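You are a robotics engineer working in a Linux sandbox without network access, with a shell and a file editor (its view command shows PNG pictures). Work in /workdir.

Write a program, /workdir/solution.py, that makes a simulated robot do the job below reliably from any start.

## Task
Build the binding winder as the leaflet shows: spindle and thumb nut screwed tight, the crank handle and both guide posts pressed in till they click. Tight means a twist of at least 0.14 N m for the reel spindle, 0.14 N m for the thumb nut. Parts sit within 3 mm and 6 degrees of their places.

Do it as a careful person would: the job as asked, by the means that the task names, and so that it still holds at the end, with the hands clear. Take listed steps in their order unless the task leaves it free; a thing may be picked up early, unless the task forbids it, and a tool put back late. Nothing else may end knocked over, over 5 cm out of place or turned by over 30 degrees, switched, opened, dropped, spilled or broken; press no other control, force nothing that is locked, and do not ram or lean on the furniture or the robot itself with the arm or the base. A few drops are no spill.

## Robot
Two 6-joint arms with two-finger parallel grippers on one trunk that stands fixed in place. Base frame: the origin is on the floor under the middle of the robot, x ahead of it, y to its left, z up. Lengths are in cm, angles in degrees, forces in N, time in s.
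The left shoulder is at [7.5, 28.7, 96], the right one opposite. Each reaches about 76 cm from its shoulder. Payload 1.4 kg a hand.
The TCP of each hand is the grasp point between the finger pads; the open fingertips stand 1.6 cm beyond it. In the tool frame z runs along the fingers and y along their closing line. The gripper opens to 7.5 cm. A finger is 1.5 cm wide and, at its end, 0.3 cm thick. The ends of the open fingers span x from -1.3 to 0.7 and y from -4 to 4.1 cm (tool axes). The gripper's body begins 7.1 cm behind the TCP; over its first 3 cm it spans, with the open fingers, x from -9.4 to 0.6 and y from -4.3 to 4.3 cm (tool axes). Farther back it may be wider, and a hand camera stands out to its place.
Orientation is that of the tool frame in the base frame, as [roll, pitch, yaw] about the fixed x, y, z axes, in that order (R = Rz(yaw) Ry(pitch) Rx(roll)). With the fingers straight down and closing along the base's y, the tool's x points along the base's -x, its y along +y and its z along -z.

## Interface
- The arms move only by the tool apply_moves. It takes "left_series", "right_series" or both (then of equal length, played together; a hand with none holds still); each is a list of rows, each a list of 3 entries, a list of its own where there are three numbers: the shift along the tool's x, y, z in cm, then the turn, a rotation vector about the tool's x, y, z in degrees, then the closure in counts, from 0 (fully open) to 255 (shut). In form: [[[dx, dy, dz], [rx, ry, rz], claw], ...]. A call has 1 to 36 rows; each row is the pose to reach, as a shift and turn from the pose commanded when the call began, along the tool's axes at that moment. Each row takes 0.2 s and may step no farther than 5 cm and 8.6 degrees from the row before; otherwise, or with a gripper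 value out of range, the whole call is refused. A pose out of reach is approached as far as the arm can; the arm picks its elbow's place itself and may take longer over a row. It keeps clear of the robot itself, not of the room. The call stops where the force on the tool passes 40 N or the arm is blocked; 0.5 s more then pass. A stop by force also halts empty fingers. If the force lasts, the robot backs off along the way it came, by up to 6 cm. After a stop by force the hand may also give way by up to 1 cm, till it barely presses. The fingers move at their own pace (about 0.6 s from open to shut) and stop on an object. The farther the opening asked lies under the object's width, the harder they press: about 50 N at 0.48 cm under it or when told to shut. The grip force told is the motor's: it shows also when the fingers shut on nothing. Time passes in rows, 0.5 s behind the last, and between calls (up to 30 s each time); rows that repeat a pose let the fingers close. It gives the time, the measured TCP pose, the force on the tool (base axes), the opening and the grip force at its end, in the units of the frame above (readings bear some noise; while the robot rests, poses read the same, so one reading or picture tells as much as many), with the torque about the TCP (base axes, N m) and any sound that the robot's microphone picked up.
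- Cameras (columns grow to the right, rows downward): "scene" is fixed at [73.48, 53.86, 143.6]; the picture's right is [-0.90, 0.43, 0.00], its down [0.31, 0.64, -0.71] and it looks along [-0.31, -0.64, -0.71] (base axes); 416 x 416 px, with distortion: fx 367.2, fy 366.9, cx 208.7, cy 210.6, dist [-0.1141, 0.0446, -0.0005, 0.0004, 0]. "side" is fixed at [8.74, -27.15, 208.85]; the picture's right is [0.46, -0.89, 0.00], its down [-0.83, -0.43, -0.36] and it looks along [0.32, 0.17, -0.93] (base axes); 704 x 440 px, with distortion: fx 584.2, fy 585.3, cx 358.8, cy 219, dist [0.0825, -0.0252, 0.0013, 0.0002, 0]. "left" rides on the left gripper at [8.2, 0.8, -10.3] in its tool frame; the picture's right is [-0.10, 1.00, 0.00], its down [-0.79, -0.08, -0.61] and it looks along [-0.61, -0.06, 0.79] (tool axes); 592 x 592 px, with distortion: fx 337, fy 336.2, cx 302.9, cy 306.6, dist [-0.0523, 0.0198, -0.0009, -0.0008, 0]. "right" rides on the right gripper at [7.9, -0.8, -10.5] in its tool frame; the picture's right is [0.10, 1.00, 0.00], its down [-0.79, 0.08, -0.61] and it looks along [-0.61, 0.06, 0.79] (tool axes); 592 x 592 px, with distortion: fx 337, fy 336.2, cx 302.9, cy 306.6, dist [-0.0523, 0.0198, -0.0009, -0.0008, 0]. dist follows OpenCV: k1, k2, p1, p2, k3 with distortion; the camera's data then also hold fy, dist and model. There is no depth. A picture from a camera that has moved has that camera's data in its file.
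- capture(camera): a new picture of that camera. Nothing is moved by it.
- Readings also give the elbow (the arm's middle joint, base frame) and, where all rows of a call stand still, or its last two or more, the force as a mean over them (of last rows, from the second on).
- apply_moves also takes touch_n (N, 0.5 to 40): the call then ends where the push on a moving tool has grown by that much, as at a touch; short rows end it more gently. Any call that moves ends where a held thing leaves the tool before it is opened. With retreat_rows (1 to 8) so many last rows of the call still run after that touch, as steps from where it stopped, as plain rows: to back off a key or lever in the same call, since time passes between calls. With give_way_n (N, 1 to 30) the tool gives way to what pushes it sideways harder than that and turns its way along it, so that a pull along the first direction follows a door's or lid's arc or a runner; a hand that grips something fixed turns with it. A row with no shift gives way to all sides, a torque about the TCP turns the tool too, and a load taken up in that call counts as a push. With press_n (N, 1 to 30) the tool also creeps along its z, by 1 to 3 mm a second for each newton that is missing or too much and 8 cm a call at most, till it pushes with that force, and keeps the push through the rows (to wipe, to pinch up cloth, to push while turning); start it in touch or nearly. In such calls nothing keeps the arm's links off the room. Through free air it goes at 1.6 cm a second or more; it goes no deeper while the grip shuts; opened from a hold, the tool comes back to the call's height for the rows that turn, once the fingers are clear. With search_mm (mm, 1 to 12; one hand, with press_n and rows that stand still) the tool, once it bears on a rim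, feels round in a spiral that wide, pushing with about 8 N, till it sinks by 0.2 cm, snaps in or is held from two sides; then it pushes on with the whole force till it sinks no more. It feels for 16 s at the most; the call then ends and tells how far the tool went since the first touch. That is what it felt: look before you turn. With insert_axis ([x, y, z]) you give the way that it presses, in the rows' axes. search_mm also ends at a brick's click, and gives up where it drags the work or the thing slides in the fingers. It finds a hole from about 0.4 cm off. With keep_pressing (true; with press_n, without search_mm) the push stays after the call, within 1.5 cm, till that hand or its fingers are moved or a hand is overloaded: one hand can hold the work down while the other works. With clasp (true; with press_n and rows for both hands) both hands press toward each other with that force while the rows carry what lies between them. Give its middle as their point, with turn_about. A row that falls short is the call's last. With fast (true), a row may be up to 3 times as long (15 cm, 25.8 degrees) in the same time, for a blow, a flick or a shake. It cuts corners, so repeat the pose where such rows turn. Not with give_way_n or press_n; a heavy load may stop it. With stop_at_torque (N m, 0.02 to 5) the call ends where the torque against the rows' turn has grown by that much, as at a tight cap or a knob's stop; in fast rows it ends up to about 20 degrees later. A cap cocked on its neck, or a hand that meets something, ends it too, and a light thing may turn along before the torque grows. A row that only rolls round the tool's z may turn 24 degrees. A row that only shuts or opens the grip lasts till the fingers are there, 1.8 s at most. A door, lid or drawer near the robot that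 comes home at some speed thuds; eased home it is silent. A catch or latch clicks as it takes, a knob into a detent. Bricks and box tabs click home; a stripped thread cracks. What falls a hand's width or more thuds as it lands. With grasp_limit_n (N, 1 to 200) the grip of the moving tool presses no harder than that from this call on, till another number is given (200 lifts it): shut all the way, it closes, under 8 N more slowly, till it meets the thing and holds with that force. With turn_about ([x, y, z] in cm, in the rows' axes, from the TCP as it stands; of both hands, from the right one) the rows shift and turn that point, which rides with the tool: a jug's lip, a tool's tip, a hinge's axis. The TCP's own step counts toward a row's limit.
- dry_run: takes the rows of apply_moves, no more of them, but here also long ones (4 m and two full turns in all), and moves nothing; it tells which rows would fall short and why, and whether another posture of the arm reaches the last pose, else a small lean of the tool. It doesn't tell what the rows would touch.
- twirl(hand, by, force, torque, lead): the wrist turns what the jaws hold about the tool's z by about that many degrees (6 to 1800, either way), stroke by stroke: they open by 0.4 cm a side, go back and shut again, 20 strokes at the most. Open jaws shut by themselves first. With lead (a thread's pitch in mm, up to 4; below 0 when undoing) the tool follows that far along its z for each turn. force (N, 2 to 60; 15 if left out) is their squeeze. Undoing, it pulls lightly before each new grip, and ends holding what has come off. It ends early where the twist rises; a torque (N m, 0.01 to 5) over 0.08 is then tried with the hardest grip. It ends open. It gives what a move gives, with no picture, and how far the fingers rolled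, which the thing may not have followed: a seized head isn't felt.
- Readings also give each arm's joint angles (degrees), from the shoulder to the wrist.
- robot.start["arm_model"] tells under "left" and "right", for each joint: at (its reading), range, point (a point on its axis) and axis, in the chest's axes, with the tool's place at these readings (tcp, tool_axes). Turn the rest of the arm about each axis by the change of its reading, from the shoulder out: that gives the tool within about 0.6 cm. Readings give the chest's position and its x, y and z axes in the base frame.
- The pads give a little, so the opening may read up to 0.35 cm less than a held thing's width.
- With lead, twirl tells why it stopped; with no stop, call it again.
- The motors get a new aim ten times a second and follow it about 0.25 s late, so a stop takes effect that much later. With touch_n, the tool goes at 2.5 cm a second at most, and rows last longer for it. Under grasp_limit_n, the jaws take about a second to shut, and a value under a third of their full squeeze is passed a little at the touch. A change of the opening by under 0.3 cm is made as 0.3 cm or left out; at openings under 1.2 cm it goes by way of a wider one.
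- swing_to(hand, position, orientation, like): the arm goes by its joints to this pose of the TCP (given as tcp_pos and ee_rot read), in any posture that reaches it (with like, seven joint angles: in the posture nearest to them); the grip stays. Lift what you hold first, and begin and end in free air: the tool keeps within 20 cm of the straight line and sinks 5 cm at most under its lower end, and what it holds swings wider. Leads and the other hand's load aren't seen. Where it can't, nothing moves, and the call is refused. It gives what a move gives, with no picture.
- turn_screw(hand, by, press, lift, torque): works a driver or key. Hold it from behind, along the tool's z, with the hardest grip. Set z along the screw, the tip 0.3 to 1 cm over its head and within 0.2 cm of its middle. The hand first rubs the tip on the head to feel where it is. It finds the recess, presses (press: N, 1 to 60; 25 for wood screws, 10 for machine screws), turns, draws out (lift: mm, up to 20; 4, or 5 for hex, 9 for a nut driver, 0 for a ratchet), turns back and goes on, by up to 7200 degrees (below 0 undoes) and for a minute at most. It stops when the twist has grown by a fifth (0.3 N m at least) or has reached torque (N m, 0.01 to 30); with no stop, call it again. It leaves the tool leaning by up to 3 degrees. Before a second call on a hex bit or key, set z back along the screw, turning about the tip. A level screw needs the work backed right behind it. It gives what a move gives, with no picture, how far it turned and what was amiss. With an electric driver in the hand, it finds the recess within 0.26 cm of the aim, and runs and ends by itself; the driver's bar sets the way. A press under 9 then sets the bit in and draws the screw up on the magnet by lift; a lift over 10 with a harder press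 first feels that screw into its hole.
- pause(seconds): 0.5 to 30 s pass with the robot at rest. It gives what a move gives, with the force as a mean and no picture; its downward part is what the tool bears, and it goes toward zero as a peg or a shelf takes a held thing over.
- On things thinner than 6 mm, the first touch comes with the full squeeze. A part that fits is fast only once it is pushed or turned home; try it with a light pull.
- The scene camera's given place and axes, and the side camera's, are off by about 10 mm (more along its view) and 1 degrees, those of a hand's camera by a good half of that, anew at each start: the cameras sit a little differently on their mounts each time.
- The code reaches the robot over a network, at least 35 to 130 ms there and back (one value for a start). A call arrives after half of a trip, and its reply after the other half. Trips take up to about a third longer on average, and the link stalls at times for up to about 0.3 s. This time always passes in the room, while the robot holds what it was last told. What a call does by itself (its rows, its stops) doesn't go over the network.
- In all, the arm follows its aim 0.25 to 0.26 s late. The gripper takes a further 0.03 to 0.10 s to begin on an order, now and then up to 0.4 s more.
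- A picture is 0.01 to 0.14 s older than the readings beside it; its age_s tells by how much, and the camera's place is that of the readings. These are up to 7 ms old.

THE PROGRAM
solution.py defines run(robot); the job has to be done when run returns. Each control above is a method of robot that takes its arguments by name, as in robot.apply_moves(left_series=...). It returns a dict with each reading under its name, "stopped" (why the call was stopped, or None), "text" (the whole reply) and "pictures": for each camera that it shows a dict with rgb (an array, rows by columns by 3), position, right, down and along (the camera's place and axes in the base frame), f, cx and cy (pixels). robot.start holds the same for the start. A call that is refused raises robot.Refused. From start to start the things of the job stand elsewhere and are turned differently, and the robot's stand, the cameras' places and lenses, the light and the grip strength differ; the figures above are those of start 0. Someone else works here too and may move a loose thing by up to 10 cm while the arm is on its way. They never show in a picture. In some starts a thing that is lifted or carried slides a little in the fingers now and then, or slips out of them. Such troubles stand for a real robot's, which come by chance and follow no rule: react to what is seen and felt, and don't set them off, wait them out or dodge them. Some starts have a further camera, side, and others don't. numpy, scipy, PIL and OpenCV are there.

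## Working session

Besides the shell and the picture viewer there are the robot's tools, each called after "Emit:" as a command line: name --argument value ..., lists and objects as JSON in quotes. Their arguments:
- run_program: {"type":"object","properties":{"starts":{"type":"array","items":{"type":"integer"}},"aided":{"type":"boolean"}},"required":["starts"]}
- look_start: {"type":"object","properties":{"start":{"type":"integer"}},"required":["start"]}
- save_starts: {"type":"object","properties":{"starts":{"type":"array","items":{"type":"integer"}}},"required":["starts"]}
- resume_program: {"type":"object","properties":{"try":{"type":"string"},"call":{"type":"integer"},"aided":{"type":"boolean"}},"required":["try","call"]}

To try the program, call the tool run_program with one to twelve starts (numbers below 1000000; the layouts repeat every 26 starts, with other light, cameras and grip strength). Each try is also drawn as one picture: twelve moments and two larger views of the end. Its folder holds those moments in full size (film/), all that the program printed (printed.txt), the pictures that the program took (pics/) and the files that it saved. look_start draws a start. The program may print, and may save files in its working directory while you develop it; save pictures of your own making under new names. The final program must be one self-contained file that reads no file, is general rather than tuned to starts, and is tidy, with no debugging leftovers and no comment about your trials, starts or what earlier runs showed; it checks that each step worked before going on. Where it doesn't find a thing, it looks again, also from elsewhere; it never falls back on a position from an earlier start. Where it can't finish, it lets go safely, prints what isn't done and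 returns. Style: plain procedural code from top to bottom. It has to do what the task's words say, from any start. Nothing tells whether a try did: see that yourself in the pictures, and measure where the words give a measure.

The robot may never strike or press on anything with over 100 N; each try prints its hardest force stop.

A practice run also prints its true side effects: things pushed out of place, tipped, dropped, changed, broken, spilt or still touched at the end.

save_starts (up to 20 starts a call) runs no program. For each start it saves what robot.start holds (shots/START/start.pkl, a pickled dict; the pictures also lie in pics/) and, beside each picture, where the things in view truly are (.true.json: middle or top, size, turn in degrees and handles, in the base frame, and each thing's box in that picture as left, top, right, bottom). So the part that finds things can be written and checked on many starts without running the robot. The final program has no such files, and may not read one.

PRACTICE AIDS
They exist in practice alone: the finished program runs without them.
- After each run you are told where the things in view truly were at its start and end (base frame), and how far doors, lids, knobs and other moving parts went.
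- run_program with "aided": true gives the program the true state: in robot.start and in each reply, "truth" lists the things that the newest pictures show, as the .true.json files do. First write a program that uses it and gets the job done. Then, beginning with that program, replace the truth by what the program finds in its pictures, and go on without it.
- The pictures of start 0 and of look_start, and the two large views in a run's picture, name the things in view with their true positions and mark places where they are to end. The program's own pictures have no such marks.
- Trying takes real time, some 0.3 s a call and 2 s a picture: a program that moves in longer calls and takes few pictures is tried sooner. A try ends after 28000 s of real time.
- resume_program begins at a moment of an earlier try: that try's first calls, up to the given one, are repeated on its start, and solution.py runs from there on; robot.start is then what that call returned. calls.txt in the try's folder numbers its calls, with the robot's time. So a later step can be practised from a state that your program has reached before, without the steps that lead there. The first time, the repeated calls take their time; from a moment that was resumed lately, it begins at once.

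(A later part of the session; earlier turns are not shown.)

```bash
cd /workdir && ls runs | tail -15; sed -n 262,280p runs/044_start87/calls.txt | cut -c1-300; python3 lg.py 044_87 t 440 480 guess; cat src/b_arm.py
```

```text
041_start68
042_start68
043_start68
044_start75
044_start77
044_start78
044_start79
044_start80
044_start81
044_start82
044_start83
044_start84
044_start85
044_start86
044_start87
262 729.4 s apply_moves
263 729.5 s capture
264 732.0 s apply_moves
265 733.1 s apply_moves
266 735.1 s apply_moves
267 737.3 s apply_moves
268 737.4 s capture
269 743.7 s apply_moves
270 743.7 s capture
271 746.3 s apply_moves
272 747.1 s swing_to
273 749.5 s apply_moves
274 750.3 s swing_to
275 751.5 s apply_moves
276 753.7 s apply_moves
277 759.7 s apply_moves
278 765.3 s apply_moves
279 765.4 s capture
280 770.8 s apply_moves
441 sight nut .00 .92 [-.08 .24 .12 -.03 .05 .07] 2.85 T(66.7 2.5 92.9 -130 3)
445 sight nut .00 .76 [.06 .01 -.09 -.01 -. .02] 2.85 T(66.5 2.6 91.8 -129 3)
445 base .85 [-. -. .02 -. -.01 .] [True, True]
448 home nut [.05 1.62 .2] T(66.3 2.5 90.1 -130 1)
451 sight nut .00 .84 [.05 -.06 -.08 .08 -.01 -.11] 2.85 T(66.4 2.5 89.9 -129 2)
451 rim nut 1.25 .10 [.05 1.43 .79] [3.3 -1.9 2.2] T(66.4 2.5 89.9 -129 2)
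454 sight nut .00 .71 [.24 -.14 -.35 -.09 .11 .09] 2.83 T(66.6 2.5 89.4 -129 0)
454 rim nut 1.25 .20 [.34 .76 .31] [-1.8 2.1 2.1] T(66.6 2.5 89.4 -129 0)
456 TROUBLE nut the left hand is held back T(66.6 2.5 89.4 -128 0)
464 confirm base .77 [-. -.03 -.02 -. -. -.] T(66.6 7.0 76.3 -90 0)
466 confirm block 1.00 [.02 -.01 .02 .01 .01 -.01] T(53.2 -16.5 75.2 -90 0)
470 base .88 [. . .03 .01 -.01 -.] [True, True]
470 inspect nut .80 [.02 .84 .03] T(66.6 2.5 89.4 -128 0)
470 strokes nut right 62.50 2.95 50.00 -2215.00 T(66.6 2.5 89.4 -128 0)
473 approach nut .76 True [.01 . -. .02 .05 .02] T(66.6 2.5 89.4 -128 0)
479 stroke nut -49.22 .17 T(66.6 2.5 89.4 -176 0)


# ---------------------------------------------------------------- the arms

# The error model of an arm: joint offsets, sag per N m, play, shoulder mount, camera mount.
ERROR_MEAN = np.array([0, 0, 0, 0, 0, 0, 0, .05, .05, .5, .55, .03, -.16, -.06, -.03, -.04, -.1, -.1,
                       0, -.8, 0, 0, 0, -.3, 0, 0, 0, 0, 0, 0])
ERROR_SPREAD = np.array([.01, .6, 1, 2.5, 1.2, 2.5, .001, .02, .06, .12, .15, .03, .03, .02, .02, .02, .03, .03,
                         .5, .6, 1.2, 2, 2, .5, .7, .7, .7, .6, .6, .6])
JOINT_NOISE = np.array([.07, .04, .04, .06, .07, .07])
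LAG_MEAN = np.array([1, 1, 1, 1, 1, 1, 0, 0, -.15, 0, 0, 0, 0, -.01, 0, -.4, -.85, 0, .4])
LAG_SPREAD = np.array([.2, .1, .15, .15, .15, .2, .05, .15, .15, .15, .1, .1, 0, .02, .02, .3, .3, 0, .4])
RIPPLE = np.array([.12, .16, .26, .22, .14, .17])
STIFFNESS = np.radians([80, 80, 80, 10, 10, 10])


def shoulder(hand):
    return np.array([6.0, 30.0 * SIDE[hand], 96.0])


def chain(hand, q):
    """Tool poses, points on the joints' axes and those axes, for joint angles q."""
    q = np.asarray(q, float)
    A = spin(2, q[..., 0])
    B = A @ spin(1, q[..., 1])
    C = B @ spin(1, q[..., 2] - 90)
    D = C @ spin(1, q[..., 3])
    E = D @ spin(2, q[..., 4])
    R = E @ spin(0, q[..., 5]) @ spin(1, 90)
    top = shoulder(hand) + 2 * A[..., 0]
    elbow = top + 26.4 * B[..., 2]
    wrist = elbow + C @ [24.5, 0, 6]
    neck = wrist + 7.4 * D[..., 0]
    points = np.stack([top - 2 * A[..., 0], top, elbow, wrist, neck, neck], -2)
    axes = np.stack([A[..., 2], A[..., 1], A[..., 1], A[..., 1], D[..., 2], E[..., 0]], -2)
    return pose(neck + R @ [4.4, 0, 16.635], R), points, axes


def solve(hand, T):
    """Joint angles for tool poses, and how many degrees are left to the nearest limit."""
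    R = T[..., :3, :3]
    w = T[..., :3, 3] - R @ [4.4, 0, 16.635] - shoulder(hand)
    q1 = heading(w)
    M = spin(2, -q1) @ R
    z, x = M[..., 2], M[..., 0]
    dip = np.arctan2(-z[..., 2], z[..., 0])
    dip = np.where(dip < -np.pi / 2, dip + 2 * np.pi, dip)
    out, high = norm(w[..., :2]) - 2 - 7.4 * np.cos(dip), w[..., 2] + 7.4 * np.sin(dip)
    span = np.hypot(out, high)
    bend = np.arccos(np.clip((span ** 2 - 26.4 ** 2 - 25.224 ** 2) / (2 * 26.4 * 25.224), -1, 1))
    q2 = np.degrees(np.arctan2(out, high) - np.arctan2(25.224 * np.sin(bend), 26.4 + 25.224 * np.cos(bend)))
    q3 = np.degrees(bend) + 13.76
    x0 = np.stack([-np.sin(dip), 0 * dip, -np.cos(dip)], -1)
    roll = np.arctan2((x * np.cross(z, x0)).sum(-1), (x * x0).sum(-1))
    q = np.stack([q1, q2, q3, np.degrees(dip) + 90 - q2 - q3, np.degrees(np.arcsin(np.clip(z[..., 1], -1, 1))), np.degrees(roll)], -1)
    room = np.min([(51.5 - span) * 5, 165 - q3, 88 - abs(q[..., 3]), 75 - abs(q[..., 4]), 118 - abs(q[..., 5]), 100 - abs(q1), q2 + 45], axis=0)
    return q, room


def jacobian(hand, q, point=None):
    """Turn (degrees) and shift (cm) of a point on the tool per degree of each joint."""
    T, points, axes = chain(hand, q)
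    point = T[:3, 3] if point is None else point
    return np.vstack([axes.T, np.radians(np.cross(axes, point - points)).T])


def weight_torques(hand, q):
    """Roughly what gravity asks of each joint, in N m."""
    T, points, axes = chain(hand, q)
    hand_mass = T[..., :3, 3] - T[..., :3, :3] @ [2.4, 0, 7.6]
    places = np.stack([points[..., 2, :], points[..., 3, :], hand_mass], -2)
    beyond = np.array([[0, 0, 0], [1.2, 1.1, 1], [0, 1.1, 1], [0, 0, 1], [0, 0, 1], [0, 0, 1]])
    levers = beyond @ places - beyond.sum(1)[:, None] * points
    return -0.098 * (np.cross(levers, UP) * axes).sum(-1)


def true_tool(hand, q, side, x):
    """Where the tool really is at joint readings q, with the play taken up to that side."""
    T = chain(hand, q + x[..., :6] + x[..., 6:12] * weight_torques(hand, q) + x[..., 12:18] * side)[0]
    return shoulder_error(hand, x) @ T


def shoulder_error(hand, x):
    return pose(shoulder(hand) + x[..., 21:24], rot(x[..., 18:21])) @ pose(-shoulder(hand))


def camera_mount(hand, x):
    return nudged(world.arm[hand].mount, x[..., 24:30])


def joints_for(hand, T):
    """The joint readings at which the tool really is at T, and the room left to the limits."""
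    x = world.arm[hand].error
    q, room = solve(hand, inv(shoulder_error(hand, x)) @ T)
    q = q - x[:6] - x[6:12] * weight_torques(hand, q)
    return q, np.minimum(room, np.minimum(118 - abs(q[..., 5]), 88 - abs(q[..., 3])))


def tool(hand):
    arm = world.arm[hand]
    return true_tool(hand, arm.q + arm.slack, arm.side, arm.error)


def read_pose(reply, hand):
    return pose(reply[hand + "_tcp_pos"], Rotation.from_euler("xyz", reply[hand + "_ee_rot"], degrees=True).as_matrix())


def read_joints(reply, hand):
    """The joint readings, sharpened by the finer reading of the tool's place."""
    q = (np.array(reply[hand + "_joint angles"])[[0, 1, 3, 4, 5, 6]] - [0, 0, 0, 0, 90, 0])
    q = q * [-SIDE[hand], 1, 1, 1, SIDE[hand], -SIDE[hand]]
    weight = 1 / np.array([.035] * 3 + [.006] * 3)
    A = np.vstack([jacobian(hand, q) * weight[:, None], np.eye(6) / .03])
    b = np.r_[gap_between(read_pose(reply, hand), chain(hand, q)[0]) * weight, np.zeros(6)]
    return q + np.linalg.lstsq(A, b, rcond=None)[0]


def take_readings(reply):
    for hand, arm in world.arm.items():
        if hand + "_tcp_pos" in reply:
            q = read_joints(reply, hand)
            arm.side = np.clip(arm.side + (q - arm.q) / .17, -1, 1)
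            arm.slack = arm.slack * np.exp(-np.abs(q - arm.q) / [1, 6, 6, 6, 1, 1])
            arm.q, arm.gap = q, reply[hand + "_finger_gap"]
            arm.force = np.array(reply[hand + "_force"])
    world.reply = reply


def wake(robot):
    world.robot, world.arm, world.arms_apart = robot, {}, 5.8
    for hand in HANDS:
        T, q = read_pose(robot.start, hand), read_joints(robot.start, hand)
        world.arm[hand] = SimpleNamespace(
            q=q, aim=q.copy(), side=np.zeros(6), slack=np.zeros(6), lead=np.zeros(6),
            lag=LAG_MEAN.copy(), lag_spread=np.diag(LAG_SPREAD ** 2), opening=7.5, held=None, hold=None, grip=None,
            error=ERROR_MEAN.copy(), spread=np.diag(ERROR_SPREAD ** 2), sights=[], shunned=[],
            mount=inv(T) @ make_view(robot.start["pictures"][hand]).T)
    take_readings(robot.start)


def push_terms(hand, q, point=None):
    """By how much each joint's aim must lie ahead per N of push at a point of the tool."""
    return np.degrees(jacobian(hand, q, point)[3:].T) / 100 / STIFFNESS[:, None]


def lag_terms(hand, q, lead):
    """What makes the joints trail their aims: friction, bias, the arm's weight and that of the held part."""
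    load = weight_torques(hand, q)
    friction = np.array([.31, .5, 1, .72, .63, .7]) + np.array([0, .085, 0, .15, .4, 0]) * np.abs(load)
    return np.column_stack([np.diag(lead * friction), np.eye(6), np.diag(load), push_terms(hand, q)[:, 2] * (world.arm[hand].held is not None)])


def learn_lag(hand, sliding):
    arm = world.arm[hand]
    H = lag_terms(hand, arm.q, arm.lead)[sliding]
    arm.lag_spread = arm.lag_spread + np.diag((LAG_SPREAD / 12) ** 2)
    gain = arm.lag_spread @ H.T @ np.linalg.inv(H @ arm.lag_spread @ H.T + np.diag(RIPPLE[sliding] ** 2))
    arm.lag = arm.lag + gain @ np.clip((arm.aim - arm.q)[sliding] - H @ arm.lag, -1, 1)
    arm.lag_spread = arm.lag_spread - gain @ H @ arm.lag_spread


def rest(hand):
    """Sets the arm's aim to where it is, which leaves no doubt about the aim."""
    arm = world.arm[hand]
    arm.aim, arm.lead, T = arm.q, np.zeros(6), chain(hand, arm.q)[0]
    with suppress(world.robot.Refused):
        take_readings(world.robot.swing_to(hand=hand, position=T[:3, 3].tolist(), like=world.reply[hand + "_joint angles"],
                                           orientation=Rotation.from_matrix(T[:3, :3]).as_euler("xyz", degrees=True).tolist()))


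def check_grips():
    """Notices when a part has slid to its thin end, or out of the fingers. If it has fallen, it is expected on the mat below."""
    for arm in world.arm.values():
        if arm.held and arm.gap < min(.85, arm.hold.width - .3):
            name, T = arm.held, place_of(arm.held)
            thin_end = next((cone for cone in form_of(name).cones if abs(2 * cone[0] - arm.gap) < .17), None)
            if thin_end is None:
                world.things[name], arm.held = shifted(T, (MAT_Z - T[2, 3]) * UP), None
                raise Trouble("the " + name + " slipped out of the fingers")
            arm.hold = SimpleNamespace(**{**vars(arm.hold), "width": 2 * thin_end[0], "height": np.mean(thin_end[2:4])})
            arm.grip = arm.grip @ pose((carry(inv(arm.grip), PAD)[2] - arm.hold.height) * UP)
            raise Trouble("the " + name + " slid to its thin end")


def send(hand, aims, openings, **options):
    """Plays joint aims, one per row."""
    arm = world.arm[hand]
    path, gaps = [arm.aim], [arm.opening]
    for aim, opening in zip(aims, np.broadcast_to(openings, len(aims))):
        step = gap_between(chain(hand, aim)[0], chain(hand, path[-1])[0])
        count = int(max(norm(step[:3]) / 7.5, norm(step[3:]) / 4.3)) + 1
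        path += list(np.linspace(path[-1], aim, count + 1)[1:])
        gaps += [opening] * count
    for first in range(1, len(path), 36):
        T = inv(chain(hand, arm.aim)[0]) @ chain(hand, path[first:first + 36])[0]
        rows = [[t[:3, 3].tolist(), rotvec(t[:3, :3]).tolist(), int(round(255 - 34 * np.clip(gap, 0, 7.5)))]
                for t, gap in zip(T, gaps[first:])]
        reply = world.robot.apply_moves(**{hand + "_series": rows}, **options)
        arm.aim, arm.opening = path[first + len(rows) - 1], gaps[first + len(rows) - 1]
        take_readings(reply)
        if "snap" in str(reply.get("heard")) and arm.held:
            world.clicked.add(arm.held)
        short = "out of reach" in reply["text"]
        world.arms_apart += 1.5 * ("meet the other arm" in reply["text"] and world.arms_apart < 7)
        world.halted = reply["stopped"]
        if reply["stopped"]:
            world.arm[OTHER[hand]].aim = world.arm[OTHER[hand]].q
        if reply["stopped"] or short:
            note("STOP", hand, reply["stopped"] or [v for k, v in reply.items() if "out of reach" in k], arm.gap)
            rest(hand)
        check_grips()
        if reply["stopped"] or short:
            return False
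    return True


def aims_for(hand, path, push=None):
    """Aims for a path of joint readings: ahead by the lag, and by what a push (N) needs."""
    arm, aims = world.arm[hand], []
    before = arm.q
    for q, force in zip(path, np.broadcast_to(0.0 if push is None else push, (len(path), 3))):
        arm.lead = np.clip(arm.lead * np.where(np.abs(q - before) > 1e-4, 1, .5) + (q - before) / .05, -1, 1)
        aims.append(q + lag_terms(hand, q, arm.lead) @ arm.lag + push_terms(hand, q) @ force)
        before = q
    return np.array(aims)


def drive(hand, path, opening=None, push=None):
    """Follows joint readings, one per row."""
    arm = world.arm[hand]
    start, side = arm.q, arm.side
    for step in np.diff(np.vstack([start, path]), axis=0):
        side = np.clip(side + step / .17, -1, 1)
    done = send(hand, aims_for(hand, path, push), arm.opening if opening is None else opening)
    arm.side = np.where(np.abs(path - start).max(0) > 1, side, arm.side)
    if done and push is None:
        learn_lag(hand, (np.abs(arm.lead) == 1) & (((arm.q - start) * arm.lead > .15) | ((path[-1] - arm.q) * arm.lead > 0)))
    return done


def paced(hand, path, speed, ease=True):
    """The joint path in rows of at most speed cm, slowing down toward its end."""
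    path = np.asarray(path)
    T = chain(hand, path)[0]
    steps = gap_between(T[1:], T[:-1])
    length = np.r_[0, np.cumsum(np.max([norm(steps[:, 3:]), norm(steps[:, :3]) / 2, np.abs(np.diff(path, axis=0)).max(1) / 2.5], axis=0) + 1e-9)]
    marks, step = [length[-1]], min(speed, .12) if ease else speed
    while marks[-1] - step > .3 * step:
        marks.append(marks[-1] - step)
        step = min(speed, step * 1.5, max(.6, .6 * marks[-1]))
    return np.column_stack([np.interp(marks[::-1], length, column) for column in path.T])


def line(A, B):
    """Poses along the straight way from A to B."""
    d = gap_between(B, A)
    count = int(max(norm(d[3:]), norm(d[:3]) / 3)) + 2
    return nudged(A, np.linspace(0, 1, count + 1)[:, None] * d)


def joint_path(hand, poses):
    """Joint readings along tool poses, starting from the present ones and allowing for the play."""
    arm = world.arm[hand]
    path, room = joints_for(hand, np.asarray(poses))
    if room[1:].min() < min(0, room[0]) - .2:
        raise Trouble("out of reach")
    side = arm.side
    for i in range(1, len(path)):
        side = np.clip(side + (path[i] - path[i - 1] + (arm.error[12:18] * side + arm.slack) * -(i > 1)) / .17, -1, 1)
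        path[i] -= arm.error[12:18] * side + arm.slack
    path[0] = arm.q
    return path


def glide(hand, goal, speed):
    """Takes the tool straight to a pose."""
    drive(hand, paced(hand, joint_path(hand, line(tool(hand), goal)), speed))
    if world.halted or norm(tool(hand)[:3, 3] - goal[:3, 3]) > 1.5:
        raise Trouble("the " + hand + " hand is held back")


def set_fingers(hand, opening, force=None, rows=2):
    options = {} if force is None else {"grasp_limit_n": force}
    return send(hand, [world.arm[hand].aim] * rows, opening, **options)


def sinking(hand, point):
    """The way a point on the tool goes per cm that the shoulder alone lowers it, and the degrees that takes."""
    way = jacobian(hand, world.arm[hand].q, point)[3:, 1]
    return way / -way[2], -1 / way[2]


def home_in(hand, goal, point, tolerance=.05, high=0.0, height_tolerance=.2):
    """Brings the tool near a pose by small moves of few joints; what counts most is where the given point of it is sideways.

    With high, it stops that far above, such that the shoulder alone will lower it onto the pose."""
    arm, local = world.arm[hand], carry(inv(goal), point)
    for attempt in range(12):
        here = carry(tool(hand), local)
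        down = sinking(hand, here)[0]
        W = np.diag(1 / np.array([1.0, 1.0, 2.5, tolerance, tolerance, height_tolerance]))
        W[3:5, 5] = down[:2] / tolerance * (high > 0)
        miss = W @ np.r_[gap_between(goal, tool(hand))[:3], point - high * down - here]
        if max(norm(miss[:2]), abs(miss[2]), norm(miss[3:5]), abs(miss[5])) < 1 + attempt / 12:
            return
        J, best = W @ jacobian(hand, arm.q, here), (np.inf, None)
        for choice in range(1, 64):
            moving = (choice >> np.arange(6)) & 1
            A = J * moving
            step = np.linalg.solve(A.T @ A + np.eye(6) * .3, A.T @ miss)
            best = min(best, (((miss - A @ step) ** 2).sum() + .3 * (step ** 2).sum() + ((.6 * A * RIPPLE) ** 2).sum(), step), key=lambda b: b[0])
        step = best[1]
        step = step - arm.error[12:18] * (np.sign(step) - arm.side) * (step != 0)
        drive(hand, arm.q + np.outer([.5, .85, 1], step))
        if world.halted:
            break
    if world.halted or norm(miss[3:5]) * tolerance > .4:
        raise Trouble("the " + hand + " hand does not get to its place")
```

```bash
cd /workdir && cat src/a_head.py src/h_plan.py
```

```text
"""Builds the binding winder: spindle, spacer, flanges, roll, nut, crank handle and guide posts.

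Lengths are in cm, angles in degrees. The grid of the cutting mat is the reference for everything:
each hand picture is located on it, which also calibrates the arm that carries the camera.
"""
from contextlib import suppress
from itertools import product
from types import SimpleNamespace

import cv2
import numpy as np
from scipy.ndimage import binary_fill_holes, gaussian_filter
from scipy.optimize import least_squares
from scipy.spatial import ConvexHull, cKDTree
from scipy.spatial.transform import Rotation

HANDS = ("left", "right")
OTHER = {"left": "right", "right": "left"}
SIDE = {"left": 1, "right": -1}
UP = np.array([0.0, 0.0, 1.0])
MAT_Z = 74.3
MAT_HALF = np.array([18.5, 38.0])
CELL = 2.54

world = SimpleNamespace()


class Trouble(Exception):
    """A step did not work."""


# ---------------------------------------------------------------- poses

def spin(axis, angle):
    """Rotation matrices about the x, y or z axis."""
    a = np.radians(np.asarray(angle, float))
    R = np.zeros(a.shape + (3, 3))
    i, j = (axis + 1) % 3, (axis + 2) % 3
    R[..., axis, axis] = 1
    R[..., i, i] = R[..., j, j] = np.cos(a)
    R[..., j, i] = np.sin(a)
    R[..., i, j] = -np.sin(a)
    return R


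def rot(vector):
    return Rotation.from_rotvec(np.asarray(vector, float), degrees=True).as_matrix()


def rotvec(R):
    return Rotation.from_matrix(R).as_rotvec(degrees=True)


def pose(p=(0, 0, 0), R=np.eye(3)):
    p, R = np.asarray(p, float), np.asarray(R, float)
    T = np.zeros(np.broadcast_shapes(p.shape[:-1], R.shape[:-2]) + (4, 4))
    T[..., :3, :3], T[..., :3, 3], T[..., 3, 3] = R, p, 1
    return T


def inv(T):
    return np.linalg.inv(T)


def carry(T, points):
    return np.asarray(points, float) @ np.swapaxes(T[..., :3, :3], -1, -2) + (T[:3, 3] if T.ndim == 2 else T[..., None, :3, 3])


def shifted(T, by):
    return pose(by) @ T


def nudged(T, d):
    """T turned about its own origin by d[:3] and shifted by d[3:], both in world axes."""
    return pose(T[..., :3, 3] + d[..., 3:], rot(d[..., :3]) @ T[..., :3, :3])


def gap_between(A, B):
    """The nudge that takes B to A."""
    turn = A[..., :3, :3] @ np.swapaxes(B[..., :3, :3], -1, -2)
    return np.concatenate([rotvec(turn.reshape(-1, 3, 3)).reshape(turn.shape[:-1]), A[..., :3, 3] - B[..., :3, 3]], -1)


def turned(T, point, vector):
    return pose(point, rot(vector)) @ pose(-np.asarray(point, float)) @ T


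def norm(v):
    return np.linalg.norm(v, axis=-1)


def unit(v):
    return v / np.maximum(norm(v), 1e-9)[..., None]


def wrap(angle):
    return (angle + 180) % 360 - 180


def heading(v):
    return np.degrees(np.arctan2(v[..., 1], v[..., 0]))


def tilt(T):
    return np.degrees(np.arccos(np.clip(T[2, 2], -1, 1)))


def tool_axes(azimuth, pitch):
    """Fingers leaning by pitch from straight down toward azimuth, closing along a level line."""
    return spin(2, azimuth) @ spin(1, 180 - np.asarray(pitch, float))


# ---------------------------------------------------------------- places and holds

# The leaflet's steps. For each part: what it goes on and where it sits on that; then, as heights over that seat,
# where it first meets what it goes on, the rims that it has to pass, and where it comes to rest under its own weight.
STEPS = {"spindle": SimpleNamespace(on="base", at=STUD, meets=1.4, rims=[1.35], rests=.75),
         "spacer": SimpleNamespace(on="spindle", at=1.95 * UP, meets=10.1, rims=[10.05, 8.85], rests=0),
         "teal": SimpleNamespace(on="spindle", at=2.85 * UP, meets=9.2, rims=[9.15, 7.95], rests=0),
         "roll": SimpleNamespace(on="spindle", at=3.2 * UP, meets=8.85, rims=[1.25], rests=0),
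         "cream": SimpleNamespace(on="spindle", at=8.2 * UP, meets=3.9, rims=[3.8, 2.6], rests=0),
         "nut": SimpleNamespace(on="spindle", at=10.75 * UP, meets=1.25, rims=[1.25], rests=.8),
         "crank": SimpleNamespace(on="cream", at=SOCKET - .75 * UP, meets=.75, rims=[.72], rests=.2),
         "post1": SimpleNamespace(on="base", at=POST_HOLES[0] - 1.2 * UP, meets=1.2, rims=[1.2], rests=.2),
         "post2": SimpleNamespace(on="base", at=POST_HOLES[1] - 1.2 * UP, meets=1.2, rims=[1.2], rests=.2)}
THREADED, PRESSED, FLAT = ("spindle", "nut"), ("crank", "post1", "post2"), ("spacer", "teal", "cream", "nut")
HOVER = 2.2
RAKE_GAP, RAKE_STROKE = .4, 4.5

# Where a part may be gripped: its width there, the height on its axis, and what speaks against it.
# For flat parts, the height is that of the face which the fingertips must stay above.
GRIPS = {"spindle": [(1.2, 4, 0), (1.2, 6.5, .2), (1.2, 9.3, .6), (3.6, 1.15, 1)], "roll": [(5.6, 3.6, 0), (5.6, 4.8, .5)],
         "crank": [(1.8, 2.4, 0)], "post": [(1.4, 9.3, 0), (1.4, 6.5, .3)],
         "spacer": [(4, 0, 0)], "teal": [(3.1, .33, 0)], "cream": [(2.8, 1.16, 0)], "nut": [(2.95, .15, 0)]}
# For things that can lie: the slope of the axis from upright, and the place on it that stays at a known height.
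LYING = {"spindle": (98, .9, 1.88), "crank": (84.5, 2.3, .85), "post": (90, 6, .7), "roll": (90, 2.9, 2.8), "nut": (90, 1, 1.45)}


def lying(name, yaw):
    """A thing lying on a level top, its axis toward yaw, its stoutest place over the origin."""
    slope, along, height = LYING[name.rstrip("12")]
    return pose(height * UP, spin(2, yaw) @ spin(1, slope)) @ pose(-along * UP)


def seat_of(name):
    return world.things[STEPS[name].on] @ pose(STEPS[name].at)


def goals_for(name):
    """Where a part may be let go: (pose, the rise needed over it, cost). A ring may slide down the last of the spindle alone."""
    step = STEPS[name]
    drops = [step.rests] if step.rests else [d for d in (0, 1, 2, 3, 4.5) if d < step.meets - 2]
    return [(shifted(seat_of(name), d * UP), step.meets + HOVER - d, .6 * (d - drops[0])) for d in drops]


def holds_on(name, elbow_room):
    """The ways to grip a part, each with its tool poses all round the part's axis, in the part's frame."""
    found, form = [], form_of(name)
    for width, height, cost in GRIPS[name.rstrip("12")]:
        for pitch in np.arange(-10 if name == "cream" else -35, 63, 2.5) if name in FLAT else np.arange(-150, 151, 5.0):
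            lean = np.radians(pitch)
            level = height + (name in FLAT) * (.2 + .55 * (np.cos(lean) + abs(np.sin(lean))))
            hold = SimpleNamespace(width=width, opening=min(7.5, width + 2 * elbow_room), height=level, across=True,
                                   cost=cost + (pitch / 90) ** 2, poses=pose(level * UP, tool_axes(AZIMUTHS, pitch)) @ pose(-PAD))
            points = carry(inv(hold.poses[0]), form.skin)
            depth = [(carry(inv(T), points) @ body.planes[:, :3].T + body.planes[:, 3]).max(1).min()
                     for T, body in hand_bodies(np.eye(4), hold.opening)]
            if min(depth[:4]) > .08 and min(depth[4:]) > .5:
                found.append(hold)
    for hold in found[::2] if name == "nut" else ():
        found.append(SimpleNamespace(**{**vars(hold), "height": 1.6 - hold.height, "poses": pose(1.6 * UP, spin(0, 180)) @ hold.poses}))
    for turn in (90, -90) if name in ("crank", "roll") else ():
        found.append(SimpleNamespace(width=form.top, opening=min(7.5, form.top + 2 * elbow_room), height=form.top / 2, across=False,
                                     cost=4, poses=pose(form.top / 2 * UP, spin(2, AZIMUTHS) @ spin(0, turn)) @ pose(-PAD)))
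    return found


def pose_costs(hand, poses, gap, ground, rise, spare=0.0):
    """How awkward it is to have the tool at these poses and to rise from them; infinite where it can't be done."""
    q, room = joints_for(hand, poses)
    room = np.minimum(room, joints_for(hand, pose(rise * way_off(poses)) @ poses)[1])
    cost = strain(q, room - spare) + (poses[..., 2, 1] / .25) ** 2
    cost += 4 * ((poses[..., 0, 3] < 42) & (SIDE[hand] * poses[..., 1, 3] < -24))
    for T in world.arm[hand].shunned:
        cost += 3 * ((norm(poses[..., :3, 3] - T[:3, 3]) < 5) & ((poses[..., :3, :3] * T[:3, :3]).sum((-1, -2)) > 2.8))
    k = np.nonzero(cost < 12)
    if len(k[0]):
        points = hand_skin(gap)
        comfort = np.clip(.25 + .15 * (norm(points[:, [0, 2]] - [0, 1.5]) - .6), .25, 1.5)
        ease = np.minimum((clearance(ground, carry(poses[k], points)) / comfort).min(-1), clearance(ground, link_skin(hand, q[k])).min(-1))
        hidden = clearance(ground, carry(poses[k], SIGHT_LINE)).min(-1) < 0
        cost[k] += np.where(ease > .28, 6 * (1 - np.minimum(ease, 1)) ** 2 + 1.5 * hidden, np.inf)
    return np.where(cost < 12, cost, np.inf)


def hold_costs(holds, stops, ground):
    """For each hand, hold, stop and azimuth: the cost of holding a part there. A stop is (pose, rise, cost)."""
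    table = np.zeros((2, len(holds), len(stops), len(AZIMUTHS)))
    for gap in {hold.opening for hold in holds}:
        k = [i for i, hold in enumerate(holds) if hold.opening == gap]
        poses, own = np.array([holds[i].poses for i in k]), np.array([holds[i].cost for i in k])
        for h, hand in enumerate(HANDS):
            for s, (T, rise, cost) in enumerate(stops):
                table[h, k, s] = pose_costs(hand, T @ poses, gap, ground, rise, .7) + cost + own[:, None] / 2
    return table


def free_spots(name, ground, askew=False):
    """Stops at which a part can be put down on the mat for a new grip: standing, lying or, with askew, leaning as it does now."""
    spots, R = [], place_of(name)[:3, :3]
    ahead, aside = (a.ravel() for a in np.meshgrid(np.arange(-14, 15, 2.0), np.arange(-34, 35, 2.0)))
    points = np.column_stack([ahead + world.mat[0], aside + world.mat[1], 0 * ahead + MAT_Z])
    starts = [] if name in PRESSED else [pose()]
    if askew:
        starts = [pose(-(form_of(name).rough @ R[2]).min() * UP, spin(2, yaw) @ R) for yaw in range(0, 360, 30)]
    elif name in LYING and tilt(R) > 30 or name in PRESSED:
        starts += [lying(name, yaw) for yaw in range(0, 360, 30)]
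    for start in starts:
        footprint = carry(start, form_of(name).skin)[:, :2] + points[:, None, :2]
        on_mat = (np.abs(footprint - world.mat) < MAT_HALF - 2).all((1, 2))
        free = points[on_mat & (ground[map_cells(footprint)][..., -1] < MAT_Z + .01).all(1)]
        for wish in ((40, 0), (50, 0), (42, 22), (42, -20), (52, 24), (50, -24)) if len(free) else ():
            T = shifted(start, free[np.argmin(norm(free[:, :2] - wish))])
            spots += [T] * all(np.abs(T - other).max() > .1 for other in spots)
    return [(T, 3, 0) for T in spots]


def best_move(name, holds, aims, ground, goals, later):
    """The first pick and place on the best way to one of the goals, by way of the mat where one grip won't do.

    The aims tell how far askew and how much too high the fingers may come. With later, the ground as it will be
    in the part's turn, the first move has to end on the mat."""
    place = world.things[name]
    pivot = carry(place, holds[0].height * UP)
    starts = [(shifted(turned(place, pivot, skew * UP), high * UP), 3, abs(skew) / 15 + 4 * high) for skew, high in aims]
    start = hold_costs(holds, starts, ground).reshape(2, len(holds), -1)
    end = hold_costs(holds, goals, ground if later is None else later).min((2, 3))
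    stops, total = goals, start.min(2) + end + (0 if later is None else np.inf)
    if total.min() > 9 and np.isfinite(start.min()):
        both = ground if later is None else np.maximum(ground, later)
        spots = free_spots(name, both)
        each = hold_costs(holds, spots, both).min(3)
        flat = each.reshape(end.size, len(spots))
        onward = (flat + end.reshape(-1, 1)).min(0) + 6
        onward = np.minimum(onward, ((flat[:, :, None] + flat[:, None]).min(0) + onward + 6).min(1, initial=np.inf))
        by_mat = start.min(2) + (each + onward).min(2, initial=np.inf)
        if by_mat.min() < total.min():
            stops, total = [(T, rise, cost) for (T, rise, _), cost in zip(spots, onward) if np.isfinite(cost)], by_mat
    h, i = np.unravel_index(total.argmin(), total.shape)
    s, a = divmod(start[h, i].argmin(), len(AZIMUTHS))
    return SimpleNamespace(hand=HANDS[h], hold=holds[i], pick=inv(place) @ starts[s][0] @ holds[i].poses[a],
                           stops=stops, final=stops is goals, cost=total.min())


def plan_move(name, goals, later=None):
    """The best move. Where room is short the fingers open less or grip higher; the crank they can also swing round as they shut."""
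    ways = [(0, .8, [(0, 0)]), (3, .4, [(0, 0), (0, .33)])]
    ways += [(5, 1.3, [(skew, high) for skew in (-40, -20, 20, 40) for high in (0, .33)])] * (name == "crank")
    best, ground = None, relief(name)
    for penalty, elbow_room, aims in ways:
        if best is None or best.cost > penalty + 11:
            plan = best_move(name, holds_on(name, elbow_room), aims, ground, goals, later)
            plan.cost += penalty
            best = plan if best is None or plan.cost < best.cost else best
    return best


def plan_ahead(name):
    """A move to make now, if the steps before a part's own would shut it in; otherwise None."""
    present = world.things
    world.things = dict(present)
    for earlier in list(STEPS)[:list(STEPS).index(name)]:
        world.things[earlier] = seat_of(earlier)
    goals, later = goals_for(name), relief(name)
    waiting = plan_move(name, goals).cost
    world.things = present
    plan = plan_move(name, goals, later) if waiting > 12 else None
    return plan if plan and plan.cost + 2 < waiting else None


def plan_place(hand, stops):
    """The best of the stops for the part as it really lies in the hand, and the tool's pose there; None if none will do."""
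    arm = world.arm[hand]
    if not stops:
        return None
    poses = np.array([T @ pose(R=spin(2, AZIMUTHS)) @ inv(arm.grip) for T, _, _ in stops])
    ground = relief()
    costs = np.array([pose_costs(hand, each, arm.hold.opening, ground, rise) + cost for each, (_, rise, cost) in zip(poses, stops)])
    if not np.isfinite(costs).any():
        return None
    s, a = np.unravel_index(costs.argmin(), costs.shape)
    return stops[s][0], poses[s, a]


def plan_rake(name):
    """The hand, the tool pose behind a part and the level way along which the fingertips pull it to where it can be gripped."""
    T, ground, with_part = world.things[name], relief(name), relief()
    points, holds, best = carry(T, form_of(name).rough), holds_on(name, .8), (np.inf, None)
    bottom, axes = points[:, 2].min(), tool_axes(*np.meshgrid(AZIMUTHS, np.arange(0, 61, 5.0)))
    poses = pose([*carry(T, form_of(name).weight)[:2], bottom + .4], axes) @ pose((-.55, 0, -1.55))
    for way in circle(1, 0, count=16):
        if max(ground[map_cells(points + far * way)][:, 0].max() for far in (1.5, 3, 4.5)) > bottom + .3:
            continue
        gripping = hold_costs(holds, [(shifted(T, far * way + .33 * UP), 3, far) for far in (3, 6)], ground).min()
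        for hand, behind in product(HANDS, np.arange(1.5, 4.6, .5)) if np.isfinite(gripping) else ():
            starts = shifted(poses, -behind * way)
            cost = gripping + behind + np.max([pose_costs(hand, shifted(starts, far * way), RAKE_GAP, ground if far else with_part, 3)
                                               for far in np.linspace(0, RAKE_STROKE, 4)], axis=0)
            if cost.min() < best[0]:
                best = cost.min(), (hand, starts[np.unravel_index(cost.argmin(), cost.shape)], way)
    if best[1] is None:
        raise Trouble("no hand gets at the " + name)
    return best[1]


def plan_strokes(name, angle, widest):
    """The hand, the hold and the first tool pose of an easy clockwise stroke, as long as can be up to angle."""
    T, holds = world.things[name], holds_on(name, .8)
    table = hold_costs(holds, [(T, 1, 0)], relief(name))[:, :, 0, ::-1]
    table += np.array([5 * widest * (hold.width < 2) for hold in holds])[:, None]
    best = (-np.inf, None)
    for h, i, a in zip(*np.nonzero(np.isfinite(table))):
        costs = np.roll(table[h, i], -a)[:min(20, int(angle / 10) + 2)]
        steps = np.arange(len(costs))
        worth = (10 * steps / (1 + steps / 25) - 8 * np.maximum.accumulate(costs))[1:]
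        if worth.max() > best[0]:
            best = (worth.max(), SimpleNamespace(hand=HANDS[h], hold=holds[i], tool=T @ holds[i].poses[-1 - a], by=10.0 * (1 + worth.argmax())))
    if best[1] is None:
        raise Trouble("no hand can turn the " + name)
    return best[1]
```

```bash
cd /workdir && cat src/i_act.py src/j_fit_on.py
```

```text
# ---------------------------------------------------------------- picking and putting down

def holder(name):
    return next((hand for hand in HANDS if world.arm[hand].held == name), None)


def approach(name, hand, grasp, hold):
    """Brings the open fingers near a grasp, which is given in the part's frame, and checks there that the part is still in place."""
    world.arm[hand].hold, world.trying = hold, (hand, world.things[name] @ grasp)
    park(OTHER[hand])
    travel(hand, joints_for(hand, above(hand, world.things[name] @ grasp, hold.opening))[0], hold.opening)
    view = look(hand)
    T, share = fit_pose(name, world.things[name], [view], [.3, .3, .5, .08, .08, .03])
    note("approach", name, share, view.located, gap_between(T, world.things[name]), view=view)
    if share < (.23 if world.doubted == name else .32) and exposure(name, T, [view]) > .15:
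        world.doubted = name
        raise Trouble("the " + name + " is no longer where it was")
    return T


def shut_on(name, hand, hold, force):
    set_fingers(hand, 0, force, 4)
    gap = world.arm[hand].gap
    if not -.4 < gap - hold.width < .25:
        note("badgap", name, gap)
        raise Trouble("the fingers did not get the " + name)


def seated_grip(grip, hold):
    """A part's pose in the tool frame, once the closing fingers have centred it."""
    point, axis = carry(grip, hold.height * UP), grip[:3, 2]
    level = unit(axis * [1, 0, 1]) if hold.across else axis
    return shifted(turned(grip, point, np.degrees(np.cross(axis, level))), (0, -point[1], 0))


def sight_held(hand, views):
    """Measures how the part lies in the hand. It may have slid between the fingers, a little or all along its length."""
    arm = world.arm[hand]
    name, height = arm.held, carry(inv(arm.grip), PAD)[2]
    pivot, axis = carry(arm.grip, height * UP), arm.grip[:3, 2]
    spread = [2.5, 3, 2.5, .3, .15, .3] if name == "crank" else [1, 3, 1, .3, .15, .3]

    def fit(start):
        grip, share = fit_pose(name, start, views, spread, hand, about=carry(inv(start), PAD)[2])
        return grip, share * min(1, 1.3 * shown(grip) / max(shown(arm.grip), .01))

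    def shown(grip):
        return sum(exposure(name, view.hands[hand][0] @ grip, [view]) for view in views)

    grip, share = fit(arm.grip)
    near = np.arange(-1.2, 1.3, .15), np.arange(-1.2, 1.3, .15), np.arange(-24, 25, 3.0)
    far = np.arange(height - form_of(name).top, height, .25), np.arange(-.6, .7, .3), np.arange(-90, 91, 5.0)
    for ranges, step, content, doubt in ((near, .15, .85, 1), (far, .3, max(enough(name), .45), .13)):
        along, across, turn = (a.ravel() for a in np.meshgrid(*ranges))
        slid = pose(pivot, spin(1, turn)) @ pose(np.outer(along, axis) + np.outer(across, np.cross(axis, [0, 1, 0])) - pivot) @ arm.grip
        scores = edge_scores(name, arm.grip, slid, views, step, hand) if share < content else None
        for _ in range(0 if scores is None else 4):
            k = scores.argmax()
            other, other_share = fit(slid[k])
            moved = gap_between(other, arm.grip)
            other_share -= min(doubt, .04 + (.1 * norm(carry(other, height * UP) - pivot) + .004 * norm(moved[:3])) / len(views) ** 2)
            if other_share > share:
                grip, share = other, other_share
            scores[(np.hypot(along - along[k], across - across[k]) < 2.4 * step) & (np.abs(turn - turn[k]) < 47 * step)] = 0
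    note("sight", name, 0.0, share, gap_between(grip, arm.grip), arm.gap, view=views)
    arm.grip = grip


def take(name, plan):
    """Grips a part as planned."""
    hand, arm = plan.hand, world.arm[plan.hand]
    note("plan", name, hand, 180 - tilt(plan.hold.poses[0]), plan.hold.height, plan.hold.opening, plan.final, plan.cost)
    T = approach(name, hand, plan.pick, plan.hold)
    grasp = T @ plan.pick
    glide(hand, shifted(grasp, .25 * way_off(grasp)), .5)
    world.clicked.discard(name)
    home_in(hand, grasp, carry(grasp, PAD), .15, height_tolerance=.1)
    note("at", name, gap_between(tool(hand), grasp))
    shut_on(name, hand, plan.hold, 200 if name in PRESSED else 45)
    arm.held, arm.grip = name, seated_grip(inv(tool(hand)) @ T, plan.hold)


def pick(name, plan):
    """Grips a part, lifts it and measures how it lies in the hand. Its weight is learnt anew."""
    hand, arm = plan.hand, world.arm[plan.hand]
    take(name, plan)
    arm.lag[-1], arm.lag_spread[-1], arm.lag_spread[:, -1] = LAG_MEAN[-1], 0, np.diag(LAG_SPREAD ** 2)[-1]
    try:
        rise(hand)
    except Trouble:
        set_fingers(hand, plan.hold.opening, 200)
        arm.held = None
        raise
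    sight_held(hand, [look(hand)])


def tool_for(hand, goal, near):
    """The tool pose that has the held part at goal, turned about the part's axis to be like the pose near."""
    T = goal @ inv(world.arm[hand].grip)
    M = goal[:3, :3].T @ near[:3, :3] @ T[:3, :3].T @ goal[:3, :3]
    return turned(T, goal[:3, 3], goal[:3, 2] * np.degrees(np.arctan2(M[1, 0] - M[0, 1], M[0, 0] + M[1, 1])))


def let_go(hand):
    arm = world.arm[hand]
    if arm.held:
        world.things[arm.held], arm.held = place_of(arm.held), None
    set_fingers(hand, arm.hold.opening, 200)
    rise(hand)


def put_down(hand, stops):
    """Sets the held part down at the best of the stops."""
    arm = world.arm[hand]
    name, level, askew = arm.held, free_spots(arm.held, relief()), free_spots(arm.held, relief(), askew=True)
    for spots, short in ((stops, .3), (level, .3), (level, 1.0), (askew, .3), (askew, 1.0), (askew, 2.0)):
        choice = plan_place(hand, [(shifted(T, short * UP), *more) for T, *more in spots])
        if choice:
            break
    else:
        raise Trouble("no place to put the " + name + " down")
    goal, near = shifted(choice[0], -short * UP), choice[1]
    world.trying = hand, near
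    travel(hand, joints_for(hand, above(hand, near, arm.gap))[0])
    sight_held(hand, [look(hand)])
    glide(hand, shifted(tool_for(hand, goal, near), (short - .35) * UP), .4)
    miss = middle_of(name, place_of(name)) - middle_of(name, goal)
    note("down", name, short, gap_between(tool(hand), tool_for(hand, goal, near)))
    let_go(hand)
    world.things[name] = shifted(goal, miss * [1, 1, 0])


def empty_hands(keep=None):
    for hand, arm in world.arm.items():
        if arm.held not in (None, keep):
            put_down(hand, [])


def rake(name):
    """Pulls a part that can't be gripped where it lies out into the open."""
    hand, start, way = plan_rake(name)
    note("rake", name, hand, 180 - tilt(start), heading(start[:3, 2]), way)
    world.trying = hand, start
    park(OTHER[hand])
    travel(hand, joints_for(hand, above(hand, start, RAKE_GAP))[0], RAKE_GAP)
    look(hand)
    glide(hand, start, .5)
    drive(hand, paced(hand, joint_path(hand, line(tool(hand), shifted(start, RAKE_STROKE * way))), .3))
    world.things[name] = shifted(world.things[name], RAKE_STROKE / 2 * way)
    rise(hand)


def fetch(name):
    """Gets a part into a hand with a grip that suits its place. Returns the hand, where to let go, and the tool's pose there."""
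    for _ in range(5):
        stops = []
        if not holder(name):
            plan = plan_move(name, goals_for(name))
            if not np.isfinite(plan.cost):
                rake(name)
                find(name)
                continue
            pick(name, plan)
            stops = [] if plan.final else plan.stops
        hand = holder(name)
        choice = None if stops else plan_place(hand, goals_for(name))
        if choice:
            return hand, *choice
        put_down(hand, stops)
        find(name)
    raise Trouble("no good grip on the " + name)


def bring_out(name):
    """Moves a part to an open place on the mat if the steps before its own would shut it in."""
    empty_hands()
    if name in world.things and plan_ahead(name):
        find(name)
        plan = plan_ahead(name)
        if plan:
            pick(name, plan)
            put_down(plan.hand, plan.stops)
            find(name)


# ---------------------------------------------------------------- fitting a part onto its place

def offset(name):
    """How far a part is from its seat: sideways, in height and in tilt."""
    T, seat = place_of(name), seat_of(name)
    return norm(T[:2, 3] - seat[:2, 3]), T[2, 3] - seat[2, 3], tilt(T)


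def is_on(name, height, width=.3):
    aside, over, slant = offset(name)
    return aside < width and -.4 < over < height and slant < 6


def follow_socket(views):
    """Refines where the socket is by its own edges; the flange turns at a touch."""
    angles = np.arange(-30, 30.1, .75)
    turns = world.things["cream"] @ pose(R=spin(2, angles))
    views = [view for view in views if view.T[2, 3] > turns[0, 2, 3] + 5]
    scores = edge_scores("socket", world.things["cream"], turns, views, .06) * (1 - np.abs(angles) / 120)
    T, share = fit_pose("socket", turns[scores.argmax()], views, [.01, .01, .01, .2, .2, .05], reaches=(3, 2, 2))
    note("carrier socket", share, angles[scores.argmax()], gap_between(T, turns[scores.argmax()])[3:])
    if share > .35:
        world.things["cream"] = T


def follow_seat(name, views):
    """Refines where the base is, and on it the part that carries this one."""
    T, share = fit_nearby("base", world.things["base"], views, [.01, .01, 1.5, .3, .3, .01], .8)
    note("base", share, gap_between(T, world.things["base"]), [v.located for v in views])
    if share > .45:
        moved_to("base", T)
    elif exposure("base", T, views) > .3:
        find_in("base", views)
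    carrier = STEPS[name].on
    if carrier != "base":
        world.things[carrier] = fit_pose(carrier, world.things[carrier], views, [.01, .01, .01, .06, .06, .01], reaches=(4, 3, 2, 2))[0]
    if name == "crank":
        follow_socket(views)


def inspect(name):
    """Looks at a part's place from both sides and finds the part on it, at whatever height. Tells whether it is there."""
    seat, views = seat_of(name), []
    points = carry(seat, np.outer([0, .5, 1], form_of(name).top * UP))
    for hand in free_hands(seat[:3, 3]):
        views += look_at(hand, points, [name, "spindle"], heading(seat[:3, 3] - shoulder(hand)), 30, 21)
    world.things[name] = seat
    follow_seat(name, views)
    seat, best, most = seat_of(name), None, .4
    for height in np.arange(0, STEPS[name].meets + .3, .35):
        T, share = fit_pose(name, shifted(seat, height * UP), views, [1, 1, .01, .06, .06, .3])
        if share > most:
            best, most = T, share + .03
        if most > .75 and height > 1:
            break
    world.things[name] = shifted(seat, (MAT_Z - seat[2, 3]) * UP) if best is None else best
    if name == "cream" and best is not None:
        world.things[name] = settle_fit(name, best, views, .2)[0]
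    note("inspect", name, most - .03, np.array(offset(name)), view=views)
    return best is not None


def lower(hand, seat, height, near, speed):
    """Takes the held part along the seat's axis to a height over the seat."""
    start = tool_for(hand, shifted(seat, offset(world.arm[hand].held)[1] * UP), near)
    poses = line(start, tool_for(hand, shifted(seat, height * UP), near))
    return drive(hand, paced(hand, joint_path(hand, poses), speed))


def stir(hand, seat, height, near, radius):
    """Circles the held part about the seat's axis, turning it to and fro while it bears down lightly."""
    phase = np.linspace(0, 4 * np.pi, 31)
    reach = radius * np.minimum(1, np.minimum(phase, phase[::-1]) / np.pi)
    circling = pose(np.column_stack([reach * np.cos(phase), reach * np.sin(phase), 0 * phase]))
    for angle in (5, 2, 0):
        poses = circling @ around(tool_for(hand, shifted(seat, height * UP), near), seat[:3, 3], angle * np.sin(.5 * phase))
        if joints_for(hand, poses)[1].min() > 0:
            break
    return drive(hand, joint_path(hand, poses), push=-1.8 * UP)


def watch(name, hand, near, end):
    """Brings the other hand's camera beside the held part, clear of the way that part will go."""
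    seat, T = seat_of(name), tool(hand)
    heights = np.linspace(end, STEPS[name].meets + HOVER, 5)
    claimed = joints_for(hand, np.array([tool_for(hand, shifted(seat, h * UP), near) for h in heights]))[0]
    points = carry(place_of(name), np.outer([0, -1, world.arm[hand].hold.height], UP))
    azimuth = heading(np.cross(T[:3, 1], UP)) + np.array([85, -85])
    return look_at(OTHER[hand], points, [name, "spindle", "base"], azimuth, 35, 17, claimed)


def pass_rim(name, hand, near, rim, end, watched):
    """Lowers the held part past a rim, feeling round for the opening if it catches. Tells whether it got past."""
    seat, deep = seat_of(name), max(rim - .6, end - .05)
    lower(hand, seat, deep, near, .25)
    for radius in (.1, None) if name == "crank" else (.1, .2, .3, None):
        if watched and name in (*THREADED, "crank"):
            sight_held(hand, [glance(hand), look(OTHER[hand])])
        note("rim", name, rim, radius, np.array(offset(name)), world.arm[hand].force)
        if offset(name)[1] < (rim + deep) / 2:
            return True
        if radius:
            stir(hand, seat, rim - .25, near, radius)
    return False


def slide_down(name, hand, near, end):
    """Lowers a ring along the shaft in stages and works it loose where it jams. If it keeps jamming, it is left to fall."""
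    jams = 0
    for height in np.linspace(offset(name)[1], end + .05, int((offset(name)[1] - end + 1.35) / 1.5) + 1)[1:]:
        lower(hand, seat_of(name), height, near, .5)
        while offset(name)[1] > height + .55:
            jams += 1
            note("jam", name, height, np.array(offset(name)), world.arm[hand].force)
            stuck = offset(name)[1]
            lower(hand, seat_of(name), stuck + .3, near, .3)
            if jams == 3:
                return
            stir(hand, seat_of(name), stuck - .2, near, .15)
            lower(hand, seat_of(name), height, near, .3)


def slide_on(name, hand, goal, near):
    """Lines the held part up over its place by two cameras, and lowers it till it is where it may be let go."""
    step, end = STEPS[name], goal[2, 3] - seat_of(name)[2, 3]
    world.trying = hand, near
    park(OTHER[hand])
    travel(hand, joints_for(hand, tool_for(hand, shifted(seat_of(name), (step.meets + HOVER) * UP), near))[0])
    sight_held(hand, [look(hand)])
    glide(hand, tool_for(hand, shifted(seat_of(name), (step.meets + .9) * UP), near), .4)
    for attempt in range(5):
        views = [look(hand)]
        views += watch(name, hand, near, end)
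        sight_held(hand, views)
        follow_seat(name, views)
        mouth = shifted(seat_of(name), step.meets * UP + (attempt > 1) * circle(.12, 0, count=3)[attempt % 3])
        home_in(hand, tool_for(hand, mouth, near), mouth[:3, 3], .05, .35)
        note("home", name, np.array(offset(name)))
        if all(pass_rim(name, hand, near, rim, end, len(views) > 1) for rim in step.rims if rim > end):
            return slide_down(name, hand, near, end)
        lower(hand, seat_of(name), step.meets + .9, near, .4)
    raise Trouble("the " + name + " does not go on")


def press_home(name, hand):
    """Pushes the held part straight down in ever firmer pulses till it clicks."""
    arm, pulse = world.arm[hand], np.r_[np.linspace(.15, 1, 7), 1, 1, 1, np.linspace(.8, 0, 5)]
    for force in (17, 23, 30):
        q, arm.lead = arm.q, np.zeros(6)
        pushing = np.outer(force * pulse, push_terms(hand, q, seat_of(name)[:3, 3])[:, 2])
        send(hand, q + lag_terms(hand, q, arm.lead) @ arm.lag - pushing, arm.opening)
        note("press", name, force, world.clicked, np.array(offset(name)))
        if name in world.clicked or world.halted or offset(name)[0] > .6:
            break
    if name == "crank":
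        axis = world.things["spindle"][:3, 3]
        world.things["cream"] = around(world.things["cream"], axis, heading(place_of(name)[:3, 3] - axis) - heading(seat_of(name)[:3, 3] - axis))
```

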